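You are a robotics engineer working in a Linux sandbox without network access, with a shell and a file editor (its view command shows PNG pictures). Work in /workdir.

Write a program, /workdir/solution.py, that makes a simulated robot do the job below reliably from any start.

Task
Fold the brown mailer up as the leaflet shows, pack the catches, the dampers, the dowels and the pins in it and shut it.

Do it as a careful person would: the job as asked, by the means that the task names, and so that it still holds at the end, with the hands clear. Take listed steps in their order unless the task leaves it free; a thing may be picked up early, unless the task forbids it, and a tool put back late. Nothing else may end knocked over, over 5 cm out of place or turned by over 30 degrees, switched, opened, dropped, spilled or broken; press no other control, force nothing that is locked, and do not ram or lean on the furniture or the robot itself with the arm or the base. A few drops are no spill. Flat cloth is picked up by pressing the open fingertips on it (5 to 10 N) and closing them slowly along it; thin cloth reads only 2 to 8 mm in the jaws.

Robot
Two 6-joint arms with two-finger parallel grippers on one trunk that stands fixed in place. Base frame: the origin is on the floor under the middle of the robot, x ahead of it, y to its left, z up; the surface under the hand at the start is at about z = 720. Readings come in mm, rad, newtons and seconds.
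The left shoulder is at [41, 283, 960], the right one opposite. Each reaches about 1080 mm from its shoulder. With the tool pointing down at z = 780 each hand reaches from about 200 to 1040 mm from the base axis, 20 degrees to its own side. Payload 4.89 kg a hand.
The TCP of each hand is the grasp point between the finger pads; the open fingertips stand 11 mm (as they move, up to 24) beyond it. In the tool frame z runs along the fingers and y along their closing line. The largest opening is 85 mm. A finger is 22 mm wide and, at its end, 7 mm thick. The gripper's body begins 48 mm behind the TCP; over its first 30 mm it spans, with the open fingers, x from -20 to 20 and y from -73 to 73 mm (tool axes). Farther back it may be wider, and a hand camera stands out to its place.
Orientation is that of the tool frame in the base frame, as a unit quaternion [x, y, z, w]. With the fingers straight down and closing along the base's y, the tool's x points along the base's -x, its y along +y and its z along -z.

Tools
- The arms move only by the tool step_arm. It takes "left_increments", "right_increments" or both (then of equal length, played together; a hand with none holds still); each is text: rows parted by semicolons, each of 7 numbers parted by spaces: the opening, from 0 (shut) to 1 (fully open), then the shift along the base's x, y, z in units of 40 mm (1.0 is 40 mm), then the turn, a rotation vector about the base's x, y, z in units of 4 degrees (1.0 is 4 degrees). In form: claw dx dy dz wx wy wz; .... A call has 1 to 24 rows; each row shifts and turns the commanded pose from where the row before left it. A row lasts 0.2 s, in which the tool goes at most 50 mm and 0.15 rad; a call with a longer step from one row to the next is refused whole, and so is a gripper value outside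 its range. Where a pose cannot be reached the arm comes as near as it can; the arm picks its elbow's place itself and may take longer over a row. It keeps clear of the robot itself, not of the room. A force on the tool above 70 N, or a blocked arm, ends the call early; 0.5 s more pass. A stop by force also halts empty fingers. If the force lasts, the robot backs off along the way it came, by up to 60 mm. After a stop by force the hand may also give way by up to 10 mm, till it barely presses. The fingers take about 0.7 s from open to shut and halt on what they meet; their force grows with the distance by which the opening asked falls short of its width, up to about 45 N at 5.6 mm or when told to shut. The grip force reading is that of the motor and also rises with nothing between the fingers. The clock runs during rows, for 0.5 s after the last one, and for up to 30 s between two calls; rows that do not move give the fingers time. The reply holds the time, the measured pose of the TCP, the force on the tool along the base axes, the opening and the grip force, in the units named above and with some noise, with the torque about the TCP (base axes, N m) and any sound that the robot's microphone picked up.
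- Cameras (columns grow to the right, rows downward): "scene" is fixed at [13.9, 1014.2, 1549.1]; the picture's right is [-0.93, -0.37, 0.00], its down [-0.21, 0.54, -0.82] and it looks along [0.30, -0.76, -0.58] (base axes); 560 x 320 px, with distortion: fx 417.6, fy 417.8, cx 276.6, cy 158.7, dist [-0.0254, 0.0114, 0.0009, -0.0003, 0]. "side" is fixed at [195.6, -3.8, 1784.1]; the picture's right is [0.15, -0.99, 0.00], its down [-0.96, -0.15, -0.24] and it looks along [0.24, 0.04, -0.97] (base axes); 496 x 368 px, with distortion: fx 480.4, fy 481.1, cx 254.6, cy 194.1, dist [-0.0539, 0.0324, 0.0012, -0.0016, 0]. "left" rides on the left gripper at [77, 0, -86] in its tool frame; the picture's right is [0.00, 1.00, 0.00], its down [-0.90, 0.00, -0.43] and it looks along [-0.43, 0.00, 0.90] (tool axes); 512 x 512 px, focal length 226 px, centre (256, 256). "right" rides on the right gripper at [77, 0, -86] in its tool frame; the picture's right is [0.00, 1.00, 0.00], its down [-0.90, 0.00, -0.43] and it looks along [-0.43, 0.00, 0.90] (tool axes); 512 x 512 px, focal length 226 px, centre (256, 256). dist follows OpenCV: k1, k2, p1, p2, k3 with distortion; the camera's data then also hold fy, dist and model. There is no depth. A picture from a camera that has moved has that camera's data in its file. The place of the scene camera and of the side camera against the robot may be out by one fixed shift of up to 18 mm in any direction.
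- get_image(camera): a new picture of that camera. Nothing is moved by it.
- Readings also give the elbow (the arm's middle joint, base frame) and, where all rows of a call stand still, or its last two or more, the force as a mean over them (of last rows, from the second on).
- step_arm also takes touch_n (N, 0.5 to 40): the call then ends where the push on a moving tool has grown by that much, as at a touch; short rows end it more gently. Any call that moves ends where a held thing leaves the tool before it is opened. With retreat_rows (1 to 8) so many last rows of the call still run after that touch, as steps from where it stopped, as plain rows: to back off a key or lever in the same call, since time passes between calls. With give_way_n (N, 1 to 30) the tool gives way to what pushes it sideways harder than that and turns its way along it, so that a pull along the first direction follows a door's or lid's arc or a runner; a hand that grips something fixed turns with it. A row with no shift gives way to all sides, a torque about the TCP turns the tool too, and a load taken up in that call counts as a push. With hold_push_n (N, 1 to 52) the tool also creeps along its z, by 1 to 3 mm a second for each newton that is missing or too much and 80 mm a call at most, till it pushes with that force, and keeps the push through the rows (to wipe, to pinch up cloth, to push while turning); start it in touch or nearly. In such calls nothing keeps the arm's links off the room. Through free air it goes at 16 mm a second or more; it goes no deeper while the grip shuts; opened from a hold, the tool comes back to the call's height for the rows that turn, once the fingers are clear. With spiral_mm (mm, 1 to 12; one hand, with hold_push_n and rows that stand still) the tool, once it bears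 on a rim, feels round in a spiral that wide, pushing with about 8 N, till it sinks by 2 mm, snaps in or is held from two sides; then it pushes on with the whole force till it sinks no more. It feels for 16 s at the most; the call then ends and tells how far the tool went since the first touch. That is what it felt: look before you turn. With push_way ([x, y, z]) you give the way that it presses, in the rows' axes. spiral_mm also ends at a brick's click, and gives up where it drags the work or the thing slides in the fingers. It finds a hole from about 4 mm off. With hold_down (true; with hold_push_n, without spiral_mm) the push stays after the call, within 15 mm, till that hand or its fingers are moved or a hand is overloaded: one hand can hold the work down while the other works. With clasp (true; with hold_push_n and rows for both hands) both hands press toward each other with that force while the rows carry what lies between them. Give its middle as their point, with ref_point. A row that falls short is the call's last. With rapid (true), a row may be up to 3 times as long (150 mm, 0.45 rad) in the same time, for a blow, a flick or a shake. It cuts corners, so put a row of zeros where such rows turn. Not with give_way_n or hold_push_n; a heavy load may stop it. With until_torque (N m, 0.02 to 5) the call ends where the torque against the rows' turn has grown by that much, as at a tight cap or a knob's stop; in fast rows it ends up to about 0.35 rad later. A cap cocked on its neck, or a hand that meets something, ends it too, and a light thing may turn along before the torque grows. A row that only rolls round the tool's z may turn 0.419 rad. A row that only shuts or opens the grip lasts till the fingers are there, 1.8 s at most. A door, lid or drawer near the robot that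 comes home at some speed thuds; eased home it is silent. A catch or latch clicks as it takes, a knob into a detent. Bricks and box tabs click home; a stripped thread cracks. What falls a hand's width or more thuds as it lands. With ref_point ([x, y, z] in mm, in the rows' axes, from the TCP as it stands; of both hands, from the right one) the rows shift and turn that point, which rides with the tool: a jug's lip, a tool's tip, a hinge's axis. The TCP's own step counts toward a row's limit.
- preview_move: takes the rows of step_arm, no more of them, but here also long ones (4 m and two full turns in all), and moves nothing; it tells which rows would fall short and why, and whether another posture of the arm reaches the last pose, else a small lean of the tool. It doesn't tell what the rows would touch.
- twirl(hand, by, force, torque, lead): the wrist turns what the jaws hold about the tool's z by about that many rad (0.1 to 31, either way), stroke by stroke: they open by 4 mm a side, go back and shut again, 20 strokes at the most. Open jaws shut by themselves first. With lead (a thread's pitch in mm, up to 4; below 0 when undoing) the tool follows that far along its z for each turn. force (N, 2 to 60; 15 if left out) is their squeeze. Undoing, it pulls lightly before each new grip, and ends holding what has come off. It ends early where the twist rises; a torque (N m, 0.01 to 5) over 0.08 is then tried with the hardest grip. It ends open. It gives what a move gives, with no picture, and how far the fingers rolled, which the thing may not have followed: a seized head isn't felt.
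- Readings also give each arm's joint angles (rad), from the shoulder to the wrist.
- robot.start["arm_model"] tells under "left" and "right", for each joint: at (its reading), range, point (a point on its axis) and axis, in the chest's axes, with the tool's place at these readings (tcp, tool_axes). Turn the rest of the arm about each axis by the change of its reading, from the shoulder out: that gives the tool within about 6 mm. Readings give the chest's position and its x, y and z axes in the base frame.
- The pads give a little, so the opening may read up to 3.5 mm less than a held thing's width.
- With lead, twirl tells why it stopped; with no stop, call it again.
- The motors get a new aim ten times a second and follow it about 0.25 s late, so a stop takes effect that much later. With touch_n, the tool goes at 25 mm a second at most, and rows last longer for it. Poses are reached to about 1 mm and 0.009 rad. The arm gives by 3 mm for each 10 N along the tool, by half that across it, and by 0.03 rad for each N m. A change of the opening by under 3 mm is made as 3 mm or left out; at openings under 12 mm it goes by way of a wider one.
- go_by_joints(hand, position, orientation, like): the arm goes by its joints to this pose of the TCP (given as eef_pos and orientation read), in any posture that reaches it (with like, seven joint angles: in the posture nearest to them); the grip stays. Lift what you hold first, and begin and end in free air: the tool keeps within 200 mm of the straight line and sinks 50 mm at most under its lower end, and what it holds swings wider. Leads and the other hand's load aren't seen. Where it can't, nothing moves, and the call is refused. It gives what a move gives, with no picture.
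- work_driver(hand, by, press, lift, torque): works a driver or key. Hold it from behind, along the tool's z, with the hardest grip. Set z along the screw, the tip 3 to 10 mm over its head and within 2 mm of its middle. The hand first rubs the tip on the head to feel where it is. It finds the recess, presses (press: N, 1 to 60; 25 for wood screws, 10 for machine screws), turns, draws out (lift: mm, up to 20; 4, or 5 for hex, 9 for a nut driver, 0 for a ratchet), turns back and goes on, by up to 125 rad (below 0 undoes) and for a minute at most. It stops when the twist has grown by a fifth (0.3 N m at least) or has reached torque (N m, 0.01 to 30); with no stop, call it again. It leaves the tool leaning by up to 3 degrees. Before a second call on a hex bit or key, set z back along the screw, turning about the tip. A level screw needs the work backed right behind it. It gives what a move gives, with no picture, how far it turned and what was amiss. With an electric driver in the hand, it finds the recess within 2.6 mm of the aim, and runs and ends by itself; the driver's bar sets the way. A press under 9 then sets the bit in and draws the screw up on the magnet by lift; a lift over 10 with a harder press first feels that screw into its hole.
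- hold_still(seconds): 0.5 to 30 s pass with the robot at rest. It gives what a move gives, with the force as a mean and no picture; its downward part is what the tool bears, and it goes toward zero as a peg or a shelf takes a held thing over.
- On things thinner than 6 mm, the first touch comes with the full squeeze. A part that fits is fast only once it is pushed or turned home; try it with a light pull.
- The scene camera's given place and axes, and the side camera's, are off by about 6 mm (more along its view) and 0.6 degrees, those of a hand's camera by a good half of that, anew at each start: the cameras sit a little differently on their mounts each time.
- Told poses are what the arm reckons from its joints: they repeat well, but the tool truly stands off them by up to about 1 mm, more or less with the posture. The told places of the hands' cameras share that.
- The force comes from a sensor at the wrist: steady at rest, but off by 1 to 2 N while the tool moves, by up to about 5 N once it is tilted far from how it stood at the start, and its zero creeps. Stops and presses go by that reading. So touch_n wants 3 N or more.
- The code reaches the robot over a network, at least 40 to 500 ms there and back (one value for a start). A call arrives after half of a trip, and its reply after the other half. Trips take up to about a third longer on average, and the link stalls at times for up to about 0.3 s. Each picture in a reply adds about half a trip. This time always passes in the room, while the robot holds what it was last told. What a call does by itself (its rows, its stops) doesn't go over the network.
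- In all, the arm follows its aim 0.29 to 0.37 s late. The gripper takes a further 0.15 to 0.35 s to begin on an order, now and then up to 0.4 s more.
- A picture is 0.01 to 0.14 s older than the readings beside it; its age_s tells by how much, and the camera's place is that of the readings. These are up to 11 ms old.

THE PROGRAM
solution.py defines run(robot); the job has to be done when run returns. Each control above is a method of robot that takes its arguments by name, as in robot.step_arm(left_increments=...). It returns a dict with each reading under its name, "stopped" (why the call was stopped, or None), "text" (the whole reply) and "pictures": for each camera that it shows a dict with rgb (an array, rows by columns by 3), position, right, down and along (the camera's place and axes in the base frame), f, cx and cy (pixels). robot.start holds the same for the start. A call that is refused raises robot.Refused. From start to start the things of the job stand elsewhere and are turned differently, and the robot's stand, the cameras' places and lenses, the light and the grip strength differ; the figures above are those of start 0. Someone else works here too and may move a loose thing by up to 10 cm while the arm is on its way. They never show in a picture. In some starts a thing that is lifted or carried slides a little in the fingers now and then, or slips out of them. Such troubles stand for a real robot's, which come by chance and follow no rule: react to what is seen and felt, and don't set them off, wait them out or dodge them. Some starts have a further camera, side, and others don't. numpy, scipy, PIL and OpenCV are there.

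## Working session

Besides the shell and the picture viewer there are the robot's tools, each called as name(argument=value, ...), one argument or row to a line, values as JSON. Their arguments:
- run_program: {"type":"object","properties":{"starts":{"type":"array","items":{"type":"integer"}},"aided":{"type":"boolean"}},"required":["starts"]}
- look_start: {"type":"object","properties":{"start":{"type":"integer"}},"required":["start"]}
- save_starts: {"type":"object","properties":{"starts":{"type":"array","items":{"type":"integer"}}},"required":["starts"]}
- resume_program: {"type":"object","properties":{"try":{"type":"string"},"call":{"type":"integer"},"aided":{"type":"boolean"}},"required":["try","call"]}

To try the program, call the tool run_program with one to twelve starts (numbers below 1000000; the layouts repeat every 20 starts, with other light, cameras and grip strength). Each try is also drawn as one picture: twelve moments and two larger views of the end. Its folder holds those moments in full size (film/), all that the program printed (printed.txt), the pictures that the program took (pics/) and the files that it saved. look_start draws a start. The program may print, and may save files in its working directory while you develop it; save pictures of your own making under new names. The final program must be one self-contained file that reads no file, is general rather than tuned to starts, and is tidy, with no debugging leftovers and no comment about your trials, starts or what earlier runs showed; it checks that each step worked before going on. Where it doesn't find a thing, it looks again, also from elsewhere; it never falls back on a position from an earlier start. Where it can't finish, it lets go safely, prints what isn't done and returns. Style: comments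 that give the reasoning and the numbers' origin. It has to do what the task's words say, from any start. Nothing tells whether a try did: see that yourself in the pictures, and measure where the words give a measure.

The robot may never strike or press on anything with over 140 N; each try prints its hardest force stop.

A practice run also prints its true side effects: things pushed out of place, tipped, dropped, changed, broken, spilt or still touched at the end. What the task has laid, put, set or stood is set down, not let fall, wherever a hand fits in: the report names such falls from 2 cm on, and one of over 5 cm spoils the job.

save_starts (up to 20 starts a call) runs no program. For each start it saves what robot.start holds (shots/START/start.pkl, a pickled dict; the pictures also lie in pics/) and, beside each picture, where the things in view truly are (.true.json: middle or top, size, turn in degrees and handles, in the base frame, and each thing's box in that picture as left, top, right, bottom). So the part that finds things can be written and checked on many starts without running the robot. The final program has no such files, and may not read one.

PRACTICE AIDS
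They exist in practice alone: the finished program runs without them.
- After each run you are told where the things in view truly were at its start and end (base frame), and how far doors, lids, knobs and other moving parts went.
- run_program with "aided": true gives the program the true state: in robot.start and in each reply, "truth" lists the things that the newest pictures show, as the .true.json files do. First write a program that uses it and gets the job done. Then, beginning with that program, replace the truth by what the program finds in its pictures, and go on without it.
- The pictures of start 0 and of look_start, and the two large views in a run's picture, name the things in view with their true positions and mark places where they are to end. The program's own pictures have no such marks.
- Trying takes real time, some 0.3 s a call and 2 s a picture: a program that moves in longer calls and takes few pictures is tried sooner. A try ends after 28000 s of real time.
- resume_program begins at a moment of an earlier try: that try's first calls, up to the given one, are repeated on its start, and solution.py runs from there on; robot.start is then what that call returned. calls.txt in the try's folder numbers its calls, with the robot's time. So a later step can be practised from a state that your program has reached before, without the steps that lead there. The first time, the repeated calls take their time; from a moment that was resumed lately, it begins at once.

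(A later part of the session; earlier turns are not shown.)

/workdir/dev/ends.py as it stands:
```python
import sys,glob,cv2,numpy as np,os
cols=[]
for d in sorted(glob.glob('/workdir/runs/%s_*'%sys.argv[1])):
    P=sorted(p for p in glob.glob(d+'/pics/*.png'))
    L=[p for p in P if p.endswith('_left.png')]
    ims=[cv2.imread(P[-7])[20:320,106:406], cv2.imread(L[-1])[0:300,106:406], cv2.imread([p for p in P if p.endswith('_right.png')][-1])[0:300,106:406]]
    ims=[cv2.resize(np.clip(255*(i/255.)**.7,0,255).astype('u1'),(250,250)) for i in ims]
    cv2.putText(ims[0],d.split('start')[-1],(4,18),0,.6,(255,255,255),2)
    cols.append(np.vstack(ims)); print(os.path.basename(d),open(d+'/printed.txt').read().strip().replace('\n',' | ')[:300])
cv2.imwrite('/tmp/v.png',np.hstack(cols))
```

run_program(
  starts=[180,181,182,183,184,185,186,187,188,189],
)

```text
start 180: the program ran to its end; ended at 800 s after 277 calls; force stops 0; side effects: none; picture: runs/143_start180/film.png
truly, at the start (base frame, mm): brown mailer middle [383.0, 38.0, 721.0], turned -94.0 degrees; catches middle [522.0, 260.0, 729.0], turned -78.0 degrees; brown mailer inside top [387.0, 38.0, 723.0], turned -94.0 degrees; dampers middle [401.0, 349.0, 729.0], turned 17.0 degrees; dowels middle [363.0, -369.0, 729.0], turned 93.0 degrees; pins middle [450.0, -243.0, 729.0], turned 109.0 degrees; mailer leaflet middle [746.0, -104.0, 853.0], turned -105.0 degrees; brown mailer left lid wing middle [553.0, 133.0, 721.0], turned to 0.0 degrees (shut 90.0, open 0.0); brown mailer right lid wing middle [538.0, -81.0, 721.0], turned to 0.0 degrees (shut 90.0, open 0.0); brown mailer left back ear middle [472.0, 150.0, 721.0], turned to 0.0 degrees (shut 90.0, open 0.0); brown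 mailer right back ear middle [455.0, -86.0, 721.0], turned to 0.0 degrees (shut 90.0, open 0.0); brown mailer tuck flap middle [621.0, 20.0, 721.0], turned to -0.0 degrees (shut 90.0, open 0.0); brown mailer lid middle [545.0, 26.0, 721.0], turned to -0.0 degrees (shut 90.0, open 0.0); brown mailer right inner wall middle [370.0, -149.0, 721.0], turned to 0.0 degrees (shut 90.0, open 0.0); brown mailer left inner wall middle [397.0, 224.0, 721.0], turned to 0.0 degrees (shut 90.0, open 0.0); brown mailer right wall top middle [372.0, -119.0, 721.0], turned to 0.0 degrees (shut 90.0, open 0.0)
truly, at the end (base frame, mm): brown mailer middle [483.0, -2.0, 721.0], turned -89.0 degrees; catches middle [466.0, 31.0, 732.0], turned -88.0 degrees; brown mailer inside top [487.0, -2.0, 723.0], turned -89.0 degrees; dampers middle [507.0, 29.0, 732.0], turned 92.0 degrees; dowels middle [465.0, -45.0, 732.0], turned 91.0 degrees; pins middle [507.0, -45.0, 732.0], turned 91.0 degrees; brown mailer right wall top middle [485.0, -97.0, 777.0], turned to 86.8 degrees (shut 90.0, open 0.0); brown mailer left wall top middle [481.0, 93.0, 776.0], turned to 92.5 degrees (shut 90.0, open 0.0); brown mailer right back ear middle [514.0, -97.0, 747.0], turned to 89.5 degrees (shut 90.0, open 0.0); brown mailer left back ear middle [511.0, 94.0, 747.0], turned to 89.5 degrees (shut 90.0, open 0.0); brown mailer right outer wall middle [485.0, -100.0, 749.0], turned to 89.5 degrees (shut 90.0, open 0.0); brown mailer left outer wall middle [481.0, 97.0, 749.0], turned to 89.5 degrees (shut 90.0, open 0.0); brown mailer right lid wing middle [484.0, -88.0, 755.0], turned to 91.6 degrees (shut 90.0, open 0.0); brown mailer left lid wing middle [481.0, 83.0, 755.0], turned to 94.8 degrees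 (shut 90.0, open 0.0); brown mailer right inner wall middle [484.0, -93.0, 750.0], turned to 92.5 degrees (shut 90.0, open 0.0); brown mailer left inner wall middle [481.0, 89.0, 749.0], turned to 86.7 degrees (shut 90.0, open 0.0)
truly, parts that move: brown mailer left lid wing turns from 90 (shut) to 0 (open) degrees: 0 at the start, 0 to 172 on the way, 94.8 at the end; brown mailer right lid wing turns from 90 (shut) to 0 (open) degrees: 0 at the start, 0 to 172 on the way, 91.6 at the end; brown mailer left back ear turns from 90 (shut) to 0 (open) degrees: 0 at the start, 0 to 165.2 on the way, 89.5 at the end; brown mailer right back ear turns from 90 (shut) to 0 (open) degrees: 0 at the start, -0.1 to 161 on the way, 89.5 at the end; brown mailer tuck flap turns from 90 (shut) to 0 (open) degrees: -0 at the start, -0.7 to 112.9 on the way, 89.3 at the end; brown mailer lid turns from 90 (shut) to 0 (open) degrees: -0 at the start, -1.4 to 90.2 on the way, 90.2 at the end; brown mailer right inner wall turns from 90 (shut) to 0 (open) degrees: 0 at the start, 0 to 109.6 on the way, 92.5 at the end; brown mailer left inner wall turns from 90 (shut) to 0 (open) degrees: 0 at the start, 0 to 109.7 on the way, 86.7 at the end
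The mailer is folded, packed and shut.

start 181: the program ran to its end; ended at 842 s after 284 calls; force stops 0; side effects: none; picture: runs/143_start181/film.png
truly, at the start (base frame, mm): brown mailer middle [507.0, -3.0, 721.0], turned -88.0 degrees; catches middle [620.0, 397.0, 729.0], turned 134.0 degrees; brown mailer inside top [511.0, -3.0, 723.0], turned -88.0 degrees; dampers middle [739.0, 194.0, 729.0], turned -147.0 degrees; dowels middle [759.0, -211.0, 729.0], turned 106.0 degrees; pins middle [666.0, -372.0, 729.0], turned 55.0 degrees; brown mailer right back ear middle [591.0, -119.0, 721.0], turned to 0.0 degrees (shut 90.0, open 0.0); brown mailer right inner wall middle [512.0, -190.0, 721.0], turned to 0.0 degrees (shut 90.0, open 0.0); brown mailer right lid wing middle [672.0, -105.0, 721.0], turned to 0.0 degrees (shut 90.0, open 0.0); brown mailer right wall top middle [512.0, -159.0, 721.0], turned to 0.0 degrees (shut 90.0, open 0.0); brown mailer right outer wall middle [511.0, -129.0, 721.0], turned to -0.0 degrees (shut 90.0, open 0.0); brown mailer right front ear middle [430.0, -123.0, 721.0], turned to -0.0 degrees (shut 90.0, open 0.0); brown mailer back wall middle [589.0, 0.0, 721.0], turned to -0.0 degrees (shut 90.0, open 0.0); brown mailer lid middle [668.0, 2.0, 721.0], turned to -0.0 degrees (shut 90.0, open 0.0); brown mailer tuck flap middle [745.0, 4.0, 721.0], turned to -0.0 degrees (shut 90.0, open 0.0); brown mailer left inner wall middle [501.0, 184.0, 721.0], turned to 0.0 degrees (shut 90.0, open 0.0)
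truly, at the end (base frame, mm): brown mailer middle [495.0, -78.0, 721.0], turned -90.0 degrees; catches middle [476.0, -43.0, 732.0], turned 90.0 degrees; brown mailer inside top [499.0, -78.0, 723.0], turned -90.0 degrees; dampers middle [519.0, -43.0, 732.0], turned -90.0 degrees; dowels middle [477.0, -118.0, 732.0], turned 91.0 degrees; pins middle [519.0, -119.0, 732.0], turned 91.0 degrees; brown mailer left wall top middle [495.0, 17.0, 777.0], turned to 89.9 degrees (shut 90.0, open 0.0); brown mailer right wall top middle [496.0, -173.0, 777.0], turned to 86.4 degrees (shut 90.0, open 0.0); brown mailer left back ear middle [524.0, 17.0, 747.0], turned to 89.5 degrees (shut 90.0, open 0.0); brown mailer right back ear middle [525.0, -173.0, 747.0], turned to 89.5 degrees (shut 90.0, open 0.0); brown mailer left outer wall middle [494.0, 21.0, 749.0], turned to 89.5 degrees (shut 90.0, open 0.0); brown mailer left lid wing middle [495.0, 8.0, 755.0], turned to 93.9 degrees (shut 90.0, open 0.0); brown mailer right outer wall middle [496.0, -176.0, 749.0], turned to 89.5 degrees (shut 90.0, open 0.0); brown mailer left inner wall middle [495.0, 14.0, 750.0], turned to 89.3 degrees (shut 90.0, open 0.0); brown mailer right lid wing middle [496.0, -163.0, 755.0], turned to 95.6 degrees (shut 90.0, open 0.0); brown mailer right inner wall middle [496.0, -169.0, 750.0], turned to 92.8 degrees (shut 90.0, open 0.0)
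truly, parts that move: brown mailer right back ear turns from 90 (shut) to 0 (open) degrees: 0 at the start, -0.1 to 162.4 on the way, 89.5 at the end; brown mailer right inner wall turns from 90 (shut) to 0 (open) degrees: 0 at the start, 0 to 110.2 on the way, 92.8 at the end; brown mailer right lid wing turns from 90 (shut) to 0 (open) degrees: 0 at the start, 0 to 172 on the way, 95.6 at the end; brown mailer right wall top turns from 90 (shut) to 0 (open) degrees: 0 at the start, 0 to 99.1 on the way, 86.4 at the end; brown mailer right outer wall turns from 90 (shut) to 0 (open) degrees: -0 at the start, -0.2 to 90.5 on the way, 89.5 at the end; brown mailer right front ear turns from 90 (shut) to 0 (open) degrees: -0 at the start, -0.3 to 164.1 on the way, 89.5 at the end; brown mailer back wall turns from 90 (shut) to 0 (open) degrees: -0 at the start, -0 to 134.5 on the way, 91.3 at the end; brown mailer lid turns from 90 (shut) to 0 (open) degrees: -0 at the start, -1.5 to 90.8 on the way, 90.8 at the end
packing the dampers: lost the dampers
The mailer is folded, packed and shut.

start 182: the program ran to its end; ended at 744 s after 270 calls; force stops 0; side effects: none; picture: runs/143_start182/film.png
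truly, at the start (base frame, mm): brown mailer middle [589.0, 59.0, 721.0], turned 138.0 degrees; catches middle [547.0, 315.0, 729.0], turned 77.0 degrees; brown mailer inside top [587.0, 56.0, 723.0], turned 138.0 degrees; dampers middle [689.0, 275.0, 729.0], turned -37.0 degrees; dowels middle [546.0, -398.0, 729.0], turned -127.0 degrees; pins middle [628.0, -331.0, 729.0], turned -77.0 degrees; brown mailer right front ear middle [554.0, 198.0, 721.0], turned to -0.0 degrees (shut 90.0, open 0.0); brown mailer right outer wall middle [495.0, 143.0, 721.0], turned to -0.0 degrees (shut 90.0, open 0.0); brown mailer right wall top middle [472.0, 164.0, 721.0], turned to 0.0 degrees (shut 90.0, open 0.0); brown mailer front wall middle [644.0, 120.0, 721.0], turned to 0.0 degrees (shut 90.0, open 0.0); brown mailer right inner wall middle [450.0, 184.0, 721.0], turned to 0.0 degrees (shut 90.0, open 0.0); brown mailer left lid wing middle [561.0, -133.0, 721.0], turned to 0.0 degrees (shut 90.0, open 0.0); brown mailer left back ear middle [624.0, -79.0, 721.0], turned to 0.0 degrees (shut 90.0, open 0.0); brown mailer left inner wall middle [729.0, -65.0, 721.0], turned to 0.0 degrees (shut 90.0, open 0.0); brown mailer right back ear middle [448.0, 79.0, 721.0], turned to 0.0 degrees (shut 90.0, open 0.0); brown mailer left wall top middle [706.0, -45.0, 721.0], turned to 0.0 degrees (shut 90.0, open 0.0)
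truly, at the end (base frame, mm): brown mailer middle [503.0, -2.0, 721.0], turned -87.0 degrees; catches middle [480.0, 32.0, 732.0], turned 93.0 degrees; brown mailer inside top [507.0, -2.0, 723.0], turned -87.0 degrees; dampers middle [523.0, 32.0, 732.0], turned -86.0 degrees; dowels middle [485.0, -45.0, 732.0], turned -87.0 degrees; pins middle [530.0, -45.0, 732.0], turned -87.0 degrees; brown mailer left wall top middle [497.0, 93.0, 777.0], turned to 88.9 degrees (shut 90.0, open 0.0); brown mailer right wall top middle [508.0, -98.0, 777.0], turned to 89.3 degrees (shut 90.0, open 0.0); brown mailer left back ear middle [527.0, 94.0, 747.0], turned to 89.5 degrees (shut 90.0, open 0.0); brown mailer right back ear middle [538.0, -96.0, 747.0], turned to 89.5 degrees (shut 90.0, open 0.0); brown mailer left outer wall middle [497.0, 96.0, 749.0], turned to 89.5 degrees (shut 90.0, open 0.0); brown mailer right outer wall middle [508.0, -101.0, 749.0], turned to 89.5 degrees (shut 90.0, open 0.0); brown mailer left lid wing middle [498.0, 84.0, 755.0], turned to 90.6 degrees (shut 90.0, open 0.0); brown mailer right lid wing middle [507.0, -88.0, 755.0], turned to 92.9 degrees (shut 90.0, open 0.0); brown mailer left inner wall middle [497.0, 89.0, 750.0], turned to 90.3 degrees (shut 90.0, open 0.0); brown mailer right inner wall middle [508.0, -94.0, 750.0], turned to 90.0 degrees (shut 90.0, open 0.0)
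truly, parts that move: brown mailer right front ear turns from 90 (shut) to 0 (open) degrees: -0 at the start, -0.4 to 163.8 on the way, 89.5 at the end; brown mailer right outer wall turns from 90 (shut) to 0 (open) degrees: -0 at the start, -0.5 to 90.5 on the way, 89.5 at the end; brown mailer right wall top turns from 90 (shut) to 0 (open) degrees: 0 at the start, 0 to 98.2 on the way, 89.3 at the end; brown mailer front wall turns from 90 (shut) to 0 (open) degrees: 0 at the start, -0.6 to 99.1 on the way, 89.1 at the end; brown mailer right inner wall turns from 90 (shut) to 0 (open) degrees: 0 at the start, 0 to 109.6 on the way, 90 at the end; brown mailer left lid wing turns from 90 (shut) to 0 (open) degrees: 0 at the start, 0 to 167.2 on the way, 90.6 at the end; brown mailer left back ear turns from 90 (shut) to 0 (open) degrees: 0 at the start, 0 to 162.3 on the way, 89.5 at the end; brown mailer left inner wall turns from 90 (shut) to 0 (open) degrees: 0 at the start, 0 to 109.5 on the way, 90.3 at the end
The mailer is folded, packed and shut.

start 183: the program ran to its end; ended at 769 s after 283 calls; force stops 0; side effects: none; picture: runs/143_start183/film.png
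truly, at the start (base frame, mm): brown mailer middle [453.0, -140.0, 721.0], turned -45.0 degrees; catches middle [408.0, 297.0, 729.0], turned -27.0 degrees; brown mailer inside top [455.0, -137.0, 723.0], turned -45.0 degrees; dampers middle [530.0, 266.0, 729.0], turned 44.0 degrees; dowels middle [493.0, -481.0, 729.0], turned -1.0 degrees; pins middle [392.0, -318.0, 729.0], turned -58.0 degrees; brown mailer right front ear middle [480.0, -280.0, 721.0], turned to -0.0 degrees (shut 90.0, open 0.0); brown mailer right inner wall middle [585.0, -272.0, 721.0], turned to 0.0 degrees (shut 90.0, open 0.0); brown mailer right wall top middle [564.0, -250.0, 721.0], turned to 0.0 degrees (shut 90.0, open 0.0); brown mailer right outer wall middle [542.0, -229.0, 721.0], turned to -0.0 degrees (shut 90.0, open 0.0); brown mailer left lid wing middle [491.0, 51.0, 721.0], turned to 0.0 degrees (shut 90.0, open 0.0); brown mailer tuck flap middle [620.0, 29.0, 721.0], turned to -0.0 degrees (shut 90.0, open 0.0); brown mailer lid middle [567.0, -25.0, 721.0], turned to -0.0 degrees (shut 90.0, open 0.0); brown mailer right back ear middle [593.0, -166.0, 721.0], turned to 0.0 degrees (shut 90.0, open 0.0); brown mailer front wall middle [395.0, -197.0, 721.0], turned to 0.0 degrees (shut 90.0, open 0.0); brown mailer left back ear middle [425.0, 1.0, 721.0], turned to 0.0 degrees (shut 90.0, open 0.0)
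truly, at the end (base frame, mm): brown mailer middle [487.0, -3.0, 721.0], turned -90.0 degrees; catches middle [468.0, 33.0, 732.0], turned -89.0 degrees; brown mailer inside top [491.0, -3.0, 723.0], turned -90.0 degrees; dampers middle [511.0, 32.0, 732.0], turned 92.0 degrees; dowels middle [468.0, -44.0, 732.0], turned -90.0 degrees; pins middle [513.0, -44.0, 732.0], turned -88.0 degrees; brown mailer right wall top middle [488.0, -98.0, 777.0], turned to 88.3 degrees (shut 90.0, open 0.0); brown mailer left wall top middle [487.0, 92.0, 777.0], turned to 85.7 degrees (shut 90.0, open 0.0); brown mailer right back ear middle [518.0, -98.0, 747.0], turned to 89.5 degrees (shut 90.0, open 0.0); brown mailer left back ear middle [516.0, 92.0, 747.0], turned to 89.5 degrees (shut 90.0, open 0.0); brown mailer right outer wall middle [488.0, -102.0, 749.0], turned to 89.5 degrees (shut 90.0, open 0.0); brown mailer right lid wing middle [488.0, -88.0, 756.0], turned to 96.3 degrees (shut 90.0, open 0.0); brown mailer left outer wall middle [487.0, 95.0, 749.0], turned to 89.5 degrees (shut 90.0, open 0.0); brown mailer right inner wall middle [488.0, -94.0, 750.0], turned to 91.0 degrees (shut 90.0, open 0.0); brown mailer left lid wing middle [487.0, 83.0, 756.0], turned to 93.1 degrees (shut 90.0, open 0.0); brown mailer left inner wall middle [487.0, 88.0, 750.0], turned to 93.5 degrees (shut 90.0, open 0.0)
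truly, parts that move: brown mailer right front ear turns from 90 (shut) to 0 (open) degrees: -0 at the start, -0.2 to 167.1 on the way, 89.5 at the end; brown mailer right inner wall turns from 90 (shut) to 0 (open) degrees: 0 at the start, 0 to 110.2 on the way, 91 at the end; brown mailer right wall top turns from 90 (shut) to 0 (open) degrees: 0 at the start, 0 to 98.7 on the way, 88.3 at the end; brown mailer right outer wall turns from 90 (shut) to 0 (open) degrees: -0 at the start, -0.4 to 90.5 on the way, 89.5 at the end; brown mailer left lid wing turns from 90 (shut) to 0 (open) degrees: 0 at the start, 0 to 167.5 on the way, 93.1 at the end; brown mailer tuck flap turns from 90 (shut) to 0 (open) degrees: -0 at the start, -1 to 112.2 on the way, 89.8 at the end; brown mailer lid turns from 90 (shut) to 0 (open) degrees: -0 at the start, -1.6 to 89.8 on the way, 89.8 at the end; brown mailer right back ear turns from 90 (shut) to 0 (open) degrees: 0 at the start, -0.1 to 163.6 on the way, 89.5 at the end
The mailer is folded, packed and shut.

start 184: the program ran to its end; ended at 806 s after 291 calls; force stops 0; side effects: none; picture: runs/143_start184/film.png
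truly, at the start (base frame, mm): brown mailer middle [511.0, -72.0, 721.0], turned -80.0 degrees; catches middle [450.0, 235.0, 729.0], turned 142.0 degrees; brown mailer inside top [515.0, -72.0, 723.0], turned -80.0 degrees; dampers middle [744.0, 175.0, 729.0], turned -170.0 degrees; dowels middle [652.0, -251.0, 729.0], turned 2.0 degrees; pins middle [537.0, -404.0, 729.0], turned 90.0 degrees; brown mailer right inner wall middle [544.0, -257.0, 721.0], turned to 0.0 degrees (shut 90.0, open 0.0); brown mailer right back ear middle [611.0, -175.0, 721.0], turned to 0.0 degrees (shut 90.0, open 0.0); brown mailer right lid wing middle [690.0, -149.0, 721.0], turned to 0.0 degrees (shut 90.0, open 0.0); brown mailer right wall top middle [539.0, -227.0, 721.0], turned to 0.0 degrees (shut 90.0, open 0.0); brown mailer right outer wall middle [533.0, -196.0, 721.0], turned to -0.0 degrees (shut 90.0, open 0.0); brown mailer left inner wall middle [479.0, 112.0, 721.0], turned to 0.0 degrees (shut 90.0, open 0.0); brown mailer left wall top middle [484.0, 82.0, 721.0], turned to 0.0 degrees (shut 90.0, open 0.0); brown mailer left back ear middle [570.0, 58.0, 721.0], turned to 0.0 degrees (shut 90.0, open 0.0); brown mailer left outer wall middle [489.0, 52.0, 721.0], turned to -0.0 degrees (shut 90.0, open 0.0); mailer leaflet middle [939.0, -147.0, 853.0], turned -98.0 degrees
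truly, at the end (base frame, mm): brown mailer middle [503.0, 0.0, 721.0], turned -88.0 degrees; catches middle [483.0, 34.0, 732.0], turned 92.0 degrees; brown mailer inside top [507.0, 0.0, 723.0], turned -88.0 degrees; dampers middle [526.0, 33.0, 732.0], turned -87.0 degrees; dowels middle [485.0, -42.0, 732.0], turned 91.0 degrees; pins middle [527.0, -42.0, 732.0], turned 91.0 degrees; brown mailer right wall top middle [505.0, -95.0, 777.0], turned to 86.3 degrees (shut 90.0, open 0.0); brown mailer left wall top middle [500.0, 95.0, 777.0], turned to 89.0 degrees (shut 90.0, open 0.0); brown mailer right back ear middle [535.0, -94.0, 747.0], turned to 89.5 degrees (shut 90.0, open 0.0); brown mailer left back ear middle [530.0, 96.0, 747.0], turned to 89.5 degrees (shut 90.0, open 0.0); brown mailer right outer wall middle [505.0, -98.0, 749.0], turned to 89.5 degrees (shut 90.0, open 0.0); brown mailer left outer wall middle [500.0, 99.0, 749.0], turned to 89.5 degrees (shut 90.0, open 0.0); brown mailer right lid wing middle [505.0, -86.0, 755.0], turned to 93.3 degrees (shut 90.0, open 0.0); brown mailer left lid wing middle [500.0, 86.0, 755.0], turned to 93.6 degrees (shut 90.0, open 0.0); brown mailer right inner wall middle [505.0, -91.0, 750.0], turned to 92.9 degrees (shut 90.0, open 0.0); brown mailer left inner wall middle [500.0, 91.0, 750.0], turned to 90.2 degrees (shut 90.0, open 0.0)
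truly, parts that move: brown mailer right inner wall turns from 90 (shut) to 0 (open) degrees: 0 at the start, 0 to 109.6 on the way, 92.9 at the end; brown mailer right back ear turns from 90 (shut) to 0 (open) degrees: 0 at the start, -0.1 to 162.9 on the way, 89.5 at the end; brown mailer right lid wing turns from 90 (shut) to 0 (open) degrees: 0 at the start, 0 to 172 on the way, 93.3 at the end; brown mailer right wall top turns from 90 (shut) to 0 (open) degrees: 0 at the start, 0 to 98.3 on the way, 86.3 at the end; brown mailer right outer wall turns from 90 (shut) to 0 (open) degrees: -0 at the start, -0.3 to 90.5 on the way, 89.5 at the end; brown mailer left inner wall turns from 90 (shut) to 0 (open) degrees: 0 at the start, 0 to 109.1 on the way, 90.2 at the end; brown mailer left wall top turns from 90 (shut) to 0 (open) degrees: 0 at the start, -0.1 to 95.9 on the way, 89 at the end; brown mailer left back ear turns from 90 (shut) to 0 (open) degrees: 0 at the start, 0 to 160.9 on the way, 89.5 at the end
The mailer is folded, packed and shut.

start 185: the program ran to its end; ended at 829 s after 289 calls; force stops 0; side effects: none; picture: runs/143_start185/film.png
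truly, at the start (base frame, mm): brown mailer middle [654.0, 48.0, 721.0], turned 173.0 degrees; catches middle [514.0, 342.0, 729.0], turned 33.0 degrees; brown mailer inside top [654.0, 44.0, 723.0], turned 173.0 degrees; dampers middle [523.0, 247.0, 729.0], turned -124.0 degrees; dowels middle [588.0, -363.0, 729.0], turned -138.0 degrees; pins middle [814.0, -279.0, 729.0], turned 78.0 degrees; brown mailer front wall middle [665.0, 128.0, 721.0], turned to 0.0 degrees (shut 90.0, open 0.0); brown mailer right front ear middle [547.0, 142.0, 721.0], turned to -0.0 degrees (shut 90.0, open 0.0); brown mailer left front ear middle [782.0, 113.0, 721.0], turned to -0.0 degrees (shut 90.0, open 0.0); brown mailer right outer wall middle [529.0, 63.0, 721.0], turned to -0.0 degrees (shut 90.0, open 0.0); brown mailer tuck flap middle [625.0, -188.0, 721.0], turned to -0.0 degrees (shut 90.0, open 0.0); brown mailer right wall top middle [499.0, 67.0, 721.0], turned to 0.0 degrees (shut 90.0, open 0.0); brown mailer right lid wing middle [528.0, -100.0, 721.0], turned to 0.0 degrees (shut 90.0, open 0.0); brown mailer right inner wall middle [469.0, 71.0, 721.0], turned to 0.0 degrees (shut 90.0, open 0.0); brown mailer lid middle [634.0, -112.0, 721.0], turned to -0.0 degrees (shut 90.0, open 0.0); brown mailer left outer wall middle [780.0, 32.0, 721.0], turned to -0.0 degrees (shut 90.0, open 0.0)
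truly, at the end (base frame, mm): brown mailer middle [554.0, 3.0, 721.0], turned -87.0 degrees; catches middle [533.0, 35.0, 732.0], turned 94.0 degrees; brown mailer inside top [558.0, 3.0, 723.0], turned -87.0 degrees; dampers middle [576.0, 37.0, 732.0], turned -87.0 degrees; dowels middle [538.0, -39.0, 732.0], turned -87.0 degrees; pins middle [579.0, -39.0, 732.0], turned 92.0 degrees; brown mailer right wall top middle [560.0, -92.0, 777.0], turned to 89.5 degrees (shut 90.0, open 0.0); brown mailer left wall top middle [549.0, 98.0, 776.0], turned to 90.7 degrees (shut 90.0, open 0.0); brown mailer right back ear middle [590.0, -90.0, 747.0], turned to 89.5 degrees (shut 90.0, open 0.0); brown mailer left back ear middle [579.0, 100.0, 747.0], turned to 89.5 degrees (shut 90.0, open 0.0); brown mailer right outer wall middle [560.0, -95.0, 749.0], turned to 89.5 degrees (shut 90.0, open 0.0); brown mailer right lid wing middle [559.0, -83.0, 756.0], turned to 92.2 degrees (shut 90.0, open 0.0); brown mailer left outer wall middle [549.0, 102.0, 749.0], turned to 89.5 degrees (shut 90.0, open 0.0); brown mailer left lid wing middle [549.0, 89.0, 756.0], turned to 93.6 degrees (shut 90.0, open 0.0); brown mailer right inner wall middle [560.0, -88.0, 750.0], turned to 89.7 degrees (shut 90.0, open 0.0); brown mailer left inner wall middle [549.0, 94.0, 749.0], turned to 88.6 degrees (shut 90.0, open 0.0)
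truly, parts that move: brown mailer front wall turns from 90 (shut) to 0 (open) degrees: 0 at the start, -0.5 to 98.9 on the way, 89.1 at the end; brown mailer right front ear turns from 90 (shut) to 0 (open) degrees: -0 at the start, -0.3 to 165.4 on the way, 89.5 at the end; brown mailer left front ear turns from 90 (shut) to 0 (open) degrees: -0 at the start, -0.2 to 165.2 on the way, 89.5 at the end; brown mailer right outer wall turns from 90 (shut) to 0 (open) degrees: -0 at the start, -0.4 to 90.5 on the way, 89.5 at the end; brown mailer tuck flap turns from 90 (shut) to 0 (open) degrees: -0 at the start, -1.2 to 111.2 on the way, 90 at the end; brown mailer right wall top turns from 90 (shut) to 0 (open) degrees: 0 at the start, 0 to 99.3 on the way, 89.5 at the end; brown mailer right lid wing turns from 90 (shut) to 0 (open) degrees: 0 at the start, 0 to 172 on the way, 92.2 at the end; brown mailer right inner wall turns from 90 (shut) to 0 (open) degrees: 0 at the start, 0 to 109.5 on the way, 89.7 at the end
The mailer is folded, packed and shut.

start 186: the program ran to its end; ended at 855 s after 294 calls; force stops 0; side effects: none; picture: runs/143_start186/film.png
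truly, at the start (base frame, mm): brown mailer middle [492.0, 56.0, 721.0], turned -60.0 degrees; catches middle [671.0, 322.0, 729.0], turned -42.0 degrees; brown mailer inside top [495.0, 58.0, 723.0], turned -60.0 degrees; dampers middle [468.0, 431.0, 729.0], turned -145.0 degrees; dowels middle [718.0, -94.0, 729.0], turned 144.0 degrees; pins middle [520.0, -360.0, 729.0], turned -132.0 degrees; brown mailer right inner wall middle [584.0, -107.0, 721.0], turned to 0.0 degrees (shut 90.0, open 0.0); brown mailer right wall top middle [569.0, -80.0, 721.0], turned to 0.0 degrees (shut 90.0, open 0.0); brown mailer right outer wall middle [554.0, -54.0, 721.0], turned to -0.0 degrees (shut 90.0, open 0.0); brown mailer right front ear middle [481.0, -87.0, 721.0], turned to -0.0 degrees (shut 90.0, open 0.0); brown mailer left lid wing middle [580.0, 229.0, 721.0], turned to 0.0 degrees (shut 90.0, open 0.0); brown mailer right back ear middle [620.0, -8.0, 721.0], turned to 0.0 degrees (shut 90.0, open 0.0); brown mailer left back ear middle [503.0, 199.0, 721.0], turned to 0.0 degrees (shut 90.0, open 0.0); brown mailer tuck flap middle [699.0, 173.0, 721.0], turned to -0.0 degrees (shut 90.0, open 0.0); brown mailer lid middle [632.0, 136.0, 721.0], turned to -0.0 degrees (shut 90.0, open 0.0); brown mailer front wall middle [421.0, 16.0, 721.0], turned to 0.0 degrees (shut 90.0, open 0.0)
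truly, at the end (base frame, mm): brown mailer middle [487.0, -2.0, 721.0], turned -90.0 degrees; catches middle [469.0, 33.0, 732.0], turned -91.0 degrees; brown mailer inside top [491.0, -2.0, 723.0], turned -90.0 degrees; dampers middle [511.0, 32.0, 732.0], turned -90.0 degrees; dowels middle [467.0, -42.0, 732.0], turned 89.0 degrees; pins middle [512.0, -45.0, 732.0], turned -91.0 degrees; brown mailer left wall top middle [488.0, 93.0, 777.0], turned to 88.6 degrees (shut 90.0, open 0.0); brown mailer right wall top middle [487.0, -97.0, 777.0], turned to 88.2 degrees (shut 90.0, open 0.0); brown mailer left back ear middle [517.0, 93.0, 747.0], turned to 89.5 degrees (shut 90.0, open 0.0); brown mailer left outer wall middle [488.0, 97.0, 749.0], turned to 89.5 degrees (shut 90.0, open 0.0); brown mailer right back ear middle [517.0, -97.0, 747.0], turned to 89.5 degrees (shut 90.0, open 0.0); brown mailer left lid wing middle [487.0, 85.0, 755.0], turned to 91.8 degrees (shut 90.0, open 0.0); brown mailer left inner wall middle [488.0, 90.0, 750.0], turned to 90.7 degrees (shut 90.0, open 0.0); brown mailer right outer wall middle [487.0, -100.0, 749.0], turned to 89.5 degrees (shut 90.0, open 0.0); brown mailer right lid wing middle [487.0, -88.0, 755.0], turned to 92.6 degrees (shut 90.0, open 0.0); brown mailer right inner wall middle [487.0, -93.0, 750.0], turned to 91.1 degrees (shut 90.0, open 0.0)
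truly, parts that move: brown mailer right inner wall turns from 90 (shut) to 0 (open) degrees: 0 at the start, 0 to 109 on the way, 91.1 at the end; brown mailer right wall top turns from 90 (shut) to 0 (open) degrees: 0 at the start, 0 to 99.5 on the way, 88.2 at the end; brown mailer right outer wall turns from 90 (shut) to 0 (open) degrees: -0 at the start, -0.6 to 90.5 on the way, 89.5 at the end; brown mailer right front ear turns from 90 (shut) to 0 (open) degrees: -0 at the start, -0.4 to 162.1 on the way, 89.5 at the end; brown mailer left lid wing turns from 90 (shut) to 0 (open) degrees: 0 at the start, 0 to 168.3 on the way, 91.8 at the end; brown mailer right back ear turns from 90 (shut) to 0 (open) degrees: 0 at the start, 0 to 165.3 on the way, 89.5 at the end; brown mailer left back ear turns from 90 (shut) to 0 (open) degrees: 0 at the start, 0 to 163.4 on the way, 89.5 at the end; brown mailer tuck flap turns from 90 (shut) to 0 (open) degrees: -0 at the start, -1.3 to 112.6 on the way, 89.6 at the end
packing the pins: lost the pins
The mailer is folded, packed and shut.

start 187: the program ran to its end; ended at 853 s after 280 calls; force stops 0; side effects: none; picture: runs/143_start187/film.png
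truly, at the start (base frame, mm): brown mailer middle [662.0, 110.0, 721.0], turned 97.0 degrees; catches middle [530.0, 300.0, 729.0], turned -40.0 degrees; brown mailer inside top [658.0, 109.0, 723.0], turned 97.0 degrees; dampers middle [633.0, 408.0, 729.0], turned 88.0 degrees; dowels middle [827.0, -225.0, 729.0], turned 100.0 degrees; pins middle [627.0, -274.0, 729.0], turned 107.0 degrees; brown mailer left inner wall middle [685.0, -76.0, 721.0], turned to 0.0 degrees (shut 90.0, open 0.0); brown mailer left wall top middle [681.0, -46.0, 721.0], turned to 0.0 degrees (shut 90.0, open 0.0); brown mailer left back ear middle [597.0, -18.0, 721.0], turned to 0.0 degrees (shut 90.0, open 0.0); brown mailer right inner wall middle [639.0, 296.0, 721.0], turned to 0.0 degrees (shut 90.0, open 0.0); brown mailer left lid wing middle [514.0, -16.0, 721.0], turned to 0.0 degrees (shut 90.0, open 0.0); brown mailer left outer wall middle [677.0, -15.0, 721.0], turned to -0.0 degrees (shut 90.0, open 0.0); brown mailer right wall top middle [642.0, 265.0, 721.0], turned to 0.0 degrees (shut 90.0, open 0.0); brown mailer right outer wall middle [646.0, 235.0, 721.0], turned to -0.0 degrees (shut 90.0, open 0.0); brown mailer right front ear middle [727.0, 237.0, 721.0], turned to -0.0 degrees (shut 90.0, open 0.0); brown mailer right back ear middle [568.0, 217.0, 721.0], turned to 0.0 degrees (shut 90.0, open 0.0)
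truly, at the end (base frame, mm): brown mailer middle [557.0, -2.0, 721.0], turned -88.0 degrees; catches middle [537.0, 32.0, 732.0], turned -88.0 degrees; brown mailer inside top [561.0, -2.0, 723.0], turned -88.0 degrees; dampers middle [578.0, 31.0, 732.0], turned 92.0 degrees; dowels middle [540.0, -46.0, 732.0], turned 94.0 degrees; pins middle [582.0, -44.0, 732.0], turned 92.0 degrees; brown mailer right wall top middle [560.0, -97.0, 777.0], turned to 87.6 degrees (shut 90.0, open 0.0); brown mailer left wall top middle [553.0, 93.0, 776.0], turned to 92.4 degrees (shut 90.0, open 0.0); brown mailer right back ear middle [590.0, -96.0, 747.0], turned to 89.5 degrees (shut 90.0, open 0.0); brown mailer left back ear middle [583.0, 94.0, 747.0], turned to 89.5 degrees (shut 90.0, open 0.0); brown mailer right outer wall middle [560.0, -101.0, 749.0], turned to 89.5 degrees (shut 90.0, open 0.0); brown mailer left outer wall middle [553.0, 96.0, 749.0], turned to 89.5 degrees (shut 90.0, open 0.0); brown mailer right lid wing middle [560.0, -89.0, 755.0], turned to 91.6 degrees (shut 90.0, open 0.0); brown mailer left lid wing middle [553.0, 83.0, 755.0], turned to 94.0 degrees (shut 90.0, open 0.0); brown mailer right inner wall middle [560.0, -94.0, 750.0], turned to 91.6 degrees (shut 90.0, open 0.0); brown mailer left inner wall middle [553.0, 89.0, 749.0], turned to 86.9 degrees (shut 90.0, open 0.0)
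truly, parts that move: brown mailer left inner wall turns from 90 (shut) to 0 (open) degrees: 0 at the start, 0 to 107.9 on the way, 86.9 at the end; brown mailer left wall top turns from 90 (shut) to 0 (open) degrees: 0 at the start, 0 to 98.6 on the way, 92.4 at the end; brown mailer left back ear turns from 90 (shut) to 0 (open) degrees: 0 at the start, 0 to 162.3 on the way, 89.5 at the end; brown mailer right inner wall turns from 90 (shut) to 0 (open) degrees: 0 at the start, 0 to 109.9 on the way, 91.6 at the end; brown mailer left lid wing turns from 90 (shut) to 0 (open) degrees: 0 at the start, 0 to 170.4 on the way, 94 at the end; brown mailer left outer wall turns from 90 (shut) to 0 (open) degrees: -0 at the start, -0.2 to 90.5 on the way, 89.5 at the end; brown mailer right wall top turns from 90 (shut) to 0 (open) degrees: 0 at the start, 0 to 98.9 on the way, 87.6 at the end; brown mailer right outer wall turns from 90 (shut) to 0 (open) degrees: -0 at the start, -0.3 to 90.5 on the way, 89.5 at the end
The mailer is folded, packed and shut.

start 188: the program ran to its end; ended at 868 s after 297 calls; force stops 0; side effects: none; picture: runs/143_start188/film.png
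truly, at the start (base frame, mm): brown mailer middle [680.0, -158.0, 721.0], turned 100.0 degrees; catches middle [574.0, 116.0, 729.0], turned 12.0 degrees; brown mailer inside top [676.0, -159.0, 723.0], turned 100.0 degrees; dampers middle [647.0, 196.0, 729.0], turned 145.0 degrees; dowels middle [718.0, -478.0, 729.0], turned -124.0 degrees; pins middle [462.0, -318.0, 729.0], turned -169.0 degrees; brown mailer left lid wing middle [539.0, -293.0, 721.0], turned to 0.0 degrees (shut 90.0, open 0.0); brown mailer left back ear middle [622.0, -289.0, 721.0], turned to 0.0 degrees (shut 90.0, open 0.0); brown mailer right inner wall middle [646.0, 26.0, 721.0], turned to 0.0 degrees (shut 90.0, open 0.0); brown mailer right wall top middle [651.0, -4.0, 721.0], turned to 0.0 degrees (shut 90.0, open 0.0); brown mailer lid middle [521.0, -187.0, 721.0], turned to -0.0 degrees (shut 90.0, open 0.0); brown mailer left inner wall middle [714.0, -342.0, 721.0], turned to 0.0 degrees (shut 90.0, open 0.0); brown mailer tuck flap middle [446.0, -201.0, 721.0], turned to -0.0 degrees (shut 90.0, open 0.0); brown mailer left wall top middle [708.0, -312.0, 721.0], turned to 0.0 degrees (shut 90.0, open 0.0); brown mailer left outer wall middle [703.0, -282.0, 721.0], turned to -0.0 degrees (shut 90.0, open 0.0); brown mailer right outer wall middle [657.0, -34.0, 721.0], turned to -0.0 degrees (shut 90.0, open 0.0)
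truly, at the end (base frame, mm): brown mailer middle [504.0, 6.0, 721.0], turned -88.0 degrees; catches middle [485.0, 39.0, 732.0], turned 92.0 degrees; brown mailer inside top [508.0, 6.0, 723.0], turned -88.0 degrees; dampers middle [528.0, 39.0, 732.0], turned 92.0 degrees; dowels middle [486.0, -38.0, 732.0], turned -87.0 degrees; pins middle [530.0, -37.0, 732.0], turned -88.0 degrees; brown mailer left wall top middle [501.0, 101.0, 776.0], turned to 92.0 degrees (shut 90.0, open 0.0); brown mailer right wall top middle [506.0, -89.0, 777.0], turned to 86.7 degrees (shut 90.0, open 0.0); brown mailer left back ear middle [531.0, 102.0, 747.0], turned to 89.5 degrees (shut 90.0, open 0.0); brown mailer left outer wall middle [501.0, 104.0, 749.0], turned to 89.5 degrees (shut 90.0, open 0.0); brown mailer left lid wing middle [501.0, 91.0, 755.0], turned to 94.2 degrees (shut 90.0, open 0.0); brown mailer left inner wall middle [501.0, 97.0, 749.0], turned to 87.2 degrees (shut 90.0, open 0.0); brown mailer right back ear middle [536.0, -88.0, 747.0], turned to 89.5 degrees (shut 90.0, open 0.0); brown mailer right outer wall middle [507.0, -93.0, 749.0], turned to 89.5 degrees (shut 90.0, open 0.0); brown mailer right lid wing middle [506.0, -81.0, 755.0], turned to 90.3 degrees (shut 90.0, open 0.0); brown mailer right inner wall middle [506.0, -85.0, 750.0], turned to 92.6 degrees (shut 90.0, open 0.0)
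truly, parts that move: brown mailer left lid wing turns from 90 (shut) to 0 (open) degrees: 0 at the start, 0 to 170.8 on the way, 94.2 at the end; brown mailer left back ear turns from 90 (shut) to 0 (open) degrees: 0 at the start, 0 to 163.2 on the way, 89.5 at the end; brown mailer right inner wall turns from 90 (shut) to 0 (open) degrees: 0 at the start, 0 to 110 on the way, 92.6 at the end; brown mailer right wall top turns from 90 (shut) to 0 (open) degrees: 0 at the start, 0 to 99.6 on the way, 86.7 at the end; brown mailer lid turns from 90 (shut) to 0 (open) degrees: -0 at the start, -1.5 to 90.2 on the way, 90.2 at the end; brown mailer left inner wall turns from 90 (shut) to 0 (open) degrees: 0 at the start, 0 to 110 on the way, 87.2 at the end; brown mailer tuck flap turns from 90 (shut) to 0 (open) degrees: -0 at the start, -0.5 to 114 on the way, 89.3 at the end; brown mailer left wall top turns from 90 (shut) to 0 (open) degrees: 0 at the start, 0 to 98.9 on the way, 92 at the end
The mailer is folded, packed and shut.

start 189: the program ran to its end; ended at 749 s after 281 calls; force stops 0; side effects: none; picture: runs/143_start189/film.png
truly, at the start (base frame, mm): brown mailer middle [385.0, -43.0, 721.0], turned -94.0 degrees; catches middle [558.0, 136.0, 729.0], turned 49.0 degrees; brown mailer inside top [389.0, -43.0, 723.0], turned -94.0 degrees; dampers middle [386.0, 233.0, 729.0], turned -114.0 degrees; dowels middle [386.0, -354.0, 729.0], turned -52.0 degrees; pins middle [409.0, -479.0, 729.0], turned -21.0 degrees; brown mailer left lid wing middle [555.0, 52.0, 721.0], turned to 0.0 degrees (shut 90.0, open 0.0); brown mailer left back ear middle [474.0, 70.0, 721.0], turned to 0.0 degrees (shut 90.0, open 0.0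); brown mailer right inner wall middle [372.0, -229.0, 721.0], turned to 0.0 degrees (shut 90.0, open 0.0); brown mailer left wall top middle [397.0, 114.0, 721.0], turned to 0.0 degrees (shut 90.0, open 0.0); brown mailer left inner wall middle [399.0, 144.0, 721.0], turned to 0.0 degrees (shut 90.0, open 0.0); brown mailer left outer wall middle [394.0, 83.0, 721.0], turned to -0.0 degrees (shut 90.0, open 0.0); brown mailer lid middle [546.0, -55.0, 721.0], turned to -0.0 degrees (shut 90.0, open 0.0); brown mailer right wall top middle [374.0, -199.0, 721.0], turned to 0.0 degrees (shut 90.0, open 0.0); brown mailer right back ear middle [457.0, -167.0, 721.0], turned to 0.0 degrees (shut 90.0, open 0.0); brown mailer back wall middle [467.0, -49.0, 721.0], turned to -0.0 degrees (shut 90.0, open 0.0)
truly, at the end (base frame, mm): brown mailer middle [481.0, -2.0, 721.0], turned -90.0 degrees; catches middle [464.0, 33.0, 732.0], turned 89.0 degrees; brown mailer inside top [485.0, -2.0, 723.0], turned -90.0 degrees; dampers middle [506.0, 31.0, 732.0], turned -90.0 degrees; dowels middle [464.0, -42.0, 732.0], turned -91.0 degrees; pins middle [507.0, -44.0, 732.0], turned -90.0 degrees; brown mailer right wall top middle [480.0, -97.0, 777.0], turned to 90.2 degrees (shut 90.0, open 0.0); brown mailer left wall top middle [482.0, 93.0, 776.0], turned to 92.5 degrees (shut 90.0, open 0.0); brown mailer right back ear middle [510.0, -98.0, 747.0], turned to 89.5 degrees (shut 90.0, open 0.0); brown mailer left back ear middle [512.0, 93.0, 747.0], turned to 89.5 degrees (shut 90.0, open 0.0); brown mailer right outer wall middle [480.0, -101.0, 749.0], turned to 89.5 degrees (shut 90.0, open 0.0); brown mailer left outer wall middle [482.0, 96.0, 749.0], turned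 to 89.5 degrees (shut 90.0, open 0.0); brown mailer right lid wing middle [480.0, -88.0, 755.0], turned to 93.7 degrees (shut 90.0, open 0.0); brown mailer left lid wing middle [482.0, 84.0, 755.0], turned to 93.5 degrees (shut 90.0, open 0.0); brown mailer right inner wall middle [480.0, -94.0, 749.0], turned to 89.0 degrees (shut 90.0, open 0.0); brown mailer left inner wall middle [482.0, 89.0, 749.0], turned to 86.8 degrees (shut 90.0, open 0.0)
truly, parts that move: brown mailer left lid wing turns from 90 (shut) to 0 (open) degrees: 0 at the start, 0 to 170.8 on the way, 93.5 at the end; brown mailer left back ear turns from 90 (shut) to 0 (open) degrees: 0 at the start, 0 to 160.5 on the way, 89.5 at the end; brown mailer right inner wall turns from 90 (shut) to 0 (open) degrees: 0 at the start, 0 to 108.5 on the way, 89 at the end; brown mailer left wall top turns from 90 (shut) to 0 (open) degrees: 0 at the start, 0 to 95.9 on the way, 92.5 at the end; brown mailer left inner wall turns from 90 (shut) to 0 (open) degrees: 0 at the start, 0 to 109.1 on the way, 86.8 at the end; brown mailer left outer wall turns from 90 (shut) to 0 (open) degrees: -0 at the start, -0.3 to 90.5 on the way, 89.5 at the end; brown mailer lid turns from 90 (shut) to 0 (open) degrees: -0 at the start, -1.6 to 90.3 on the way, 90.3 at the end; brown mailer right wall top turns from 90 (shut) to 0 (open) degrees: 0 at the start, 0 to 99.3 on the way, 90.2 at the end
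The mailer is folded, packed and shut.
```

```bash
cd /workdir; cmp solution.py dev/final_143.py && echo same; rm -f /tmp/v.png; python3 dev/ends.py 143
```

```text
same
143_start180 The mailer is folded, packed and shut.
143_start181 packing the dampers: lost the dampers | The mailer is folded, packed and shut.
143_start182 The mailer is folded, packed and shut.
143_start183 The mailer is folded, packed and shut.
143_start184 The mailer is folded, packed and shut.
143_start185 The mailer is folded, packed and shut.
143_start186 packing the pins: lost the pins | The mailer is folded, packed and shut.
143_start187 The mailer is folded, packed and shut.
143_start188 The mailer is folded, packed and shut.
143_start189 The mailer is folded, packed and shut.
```

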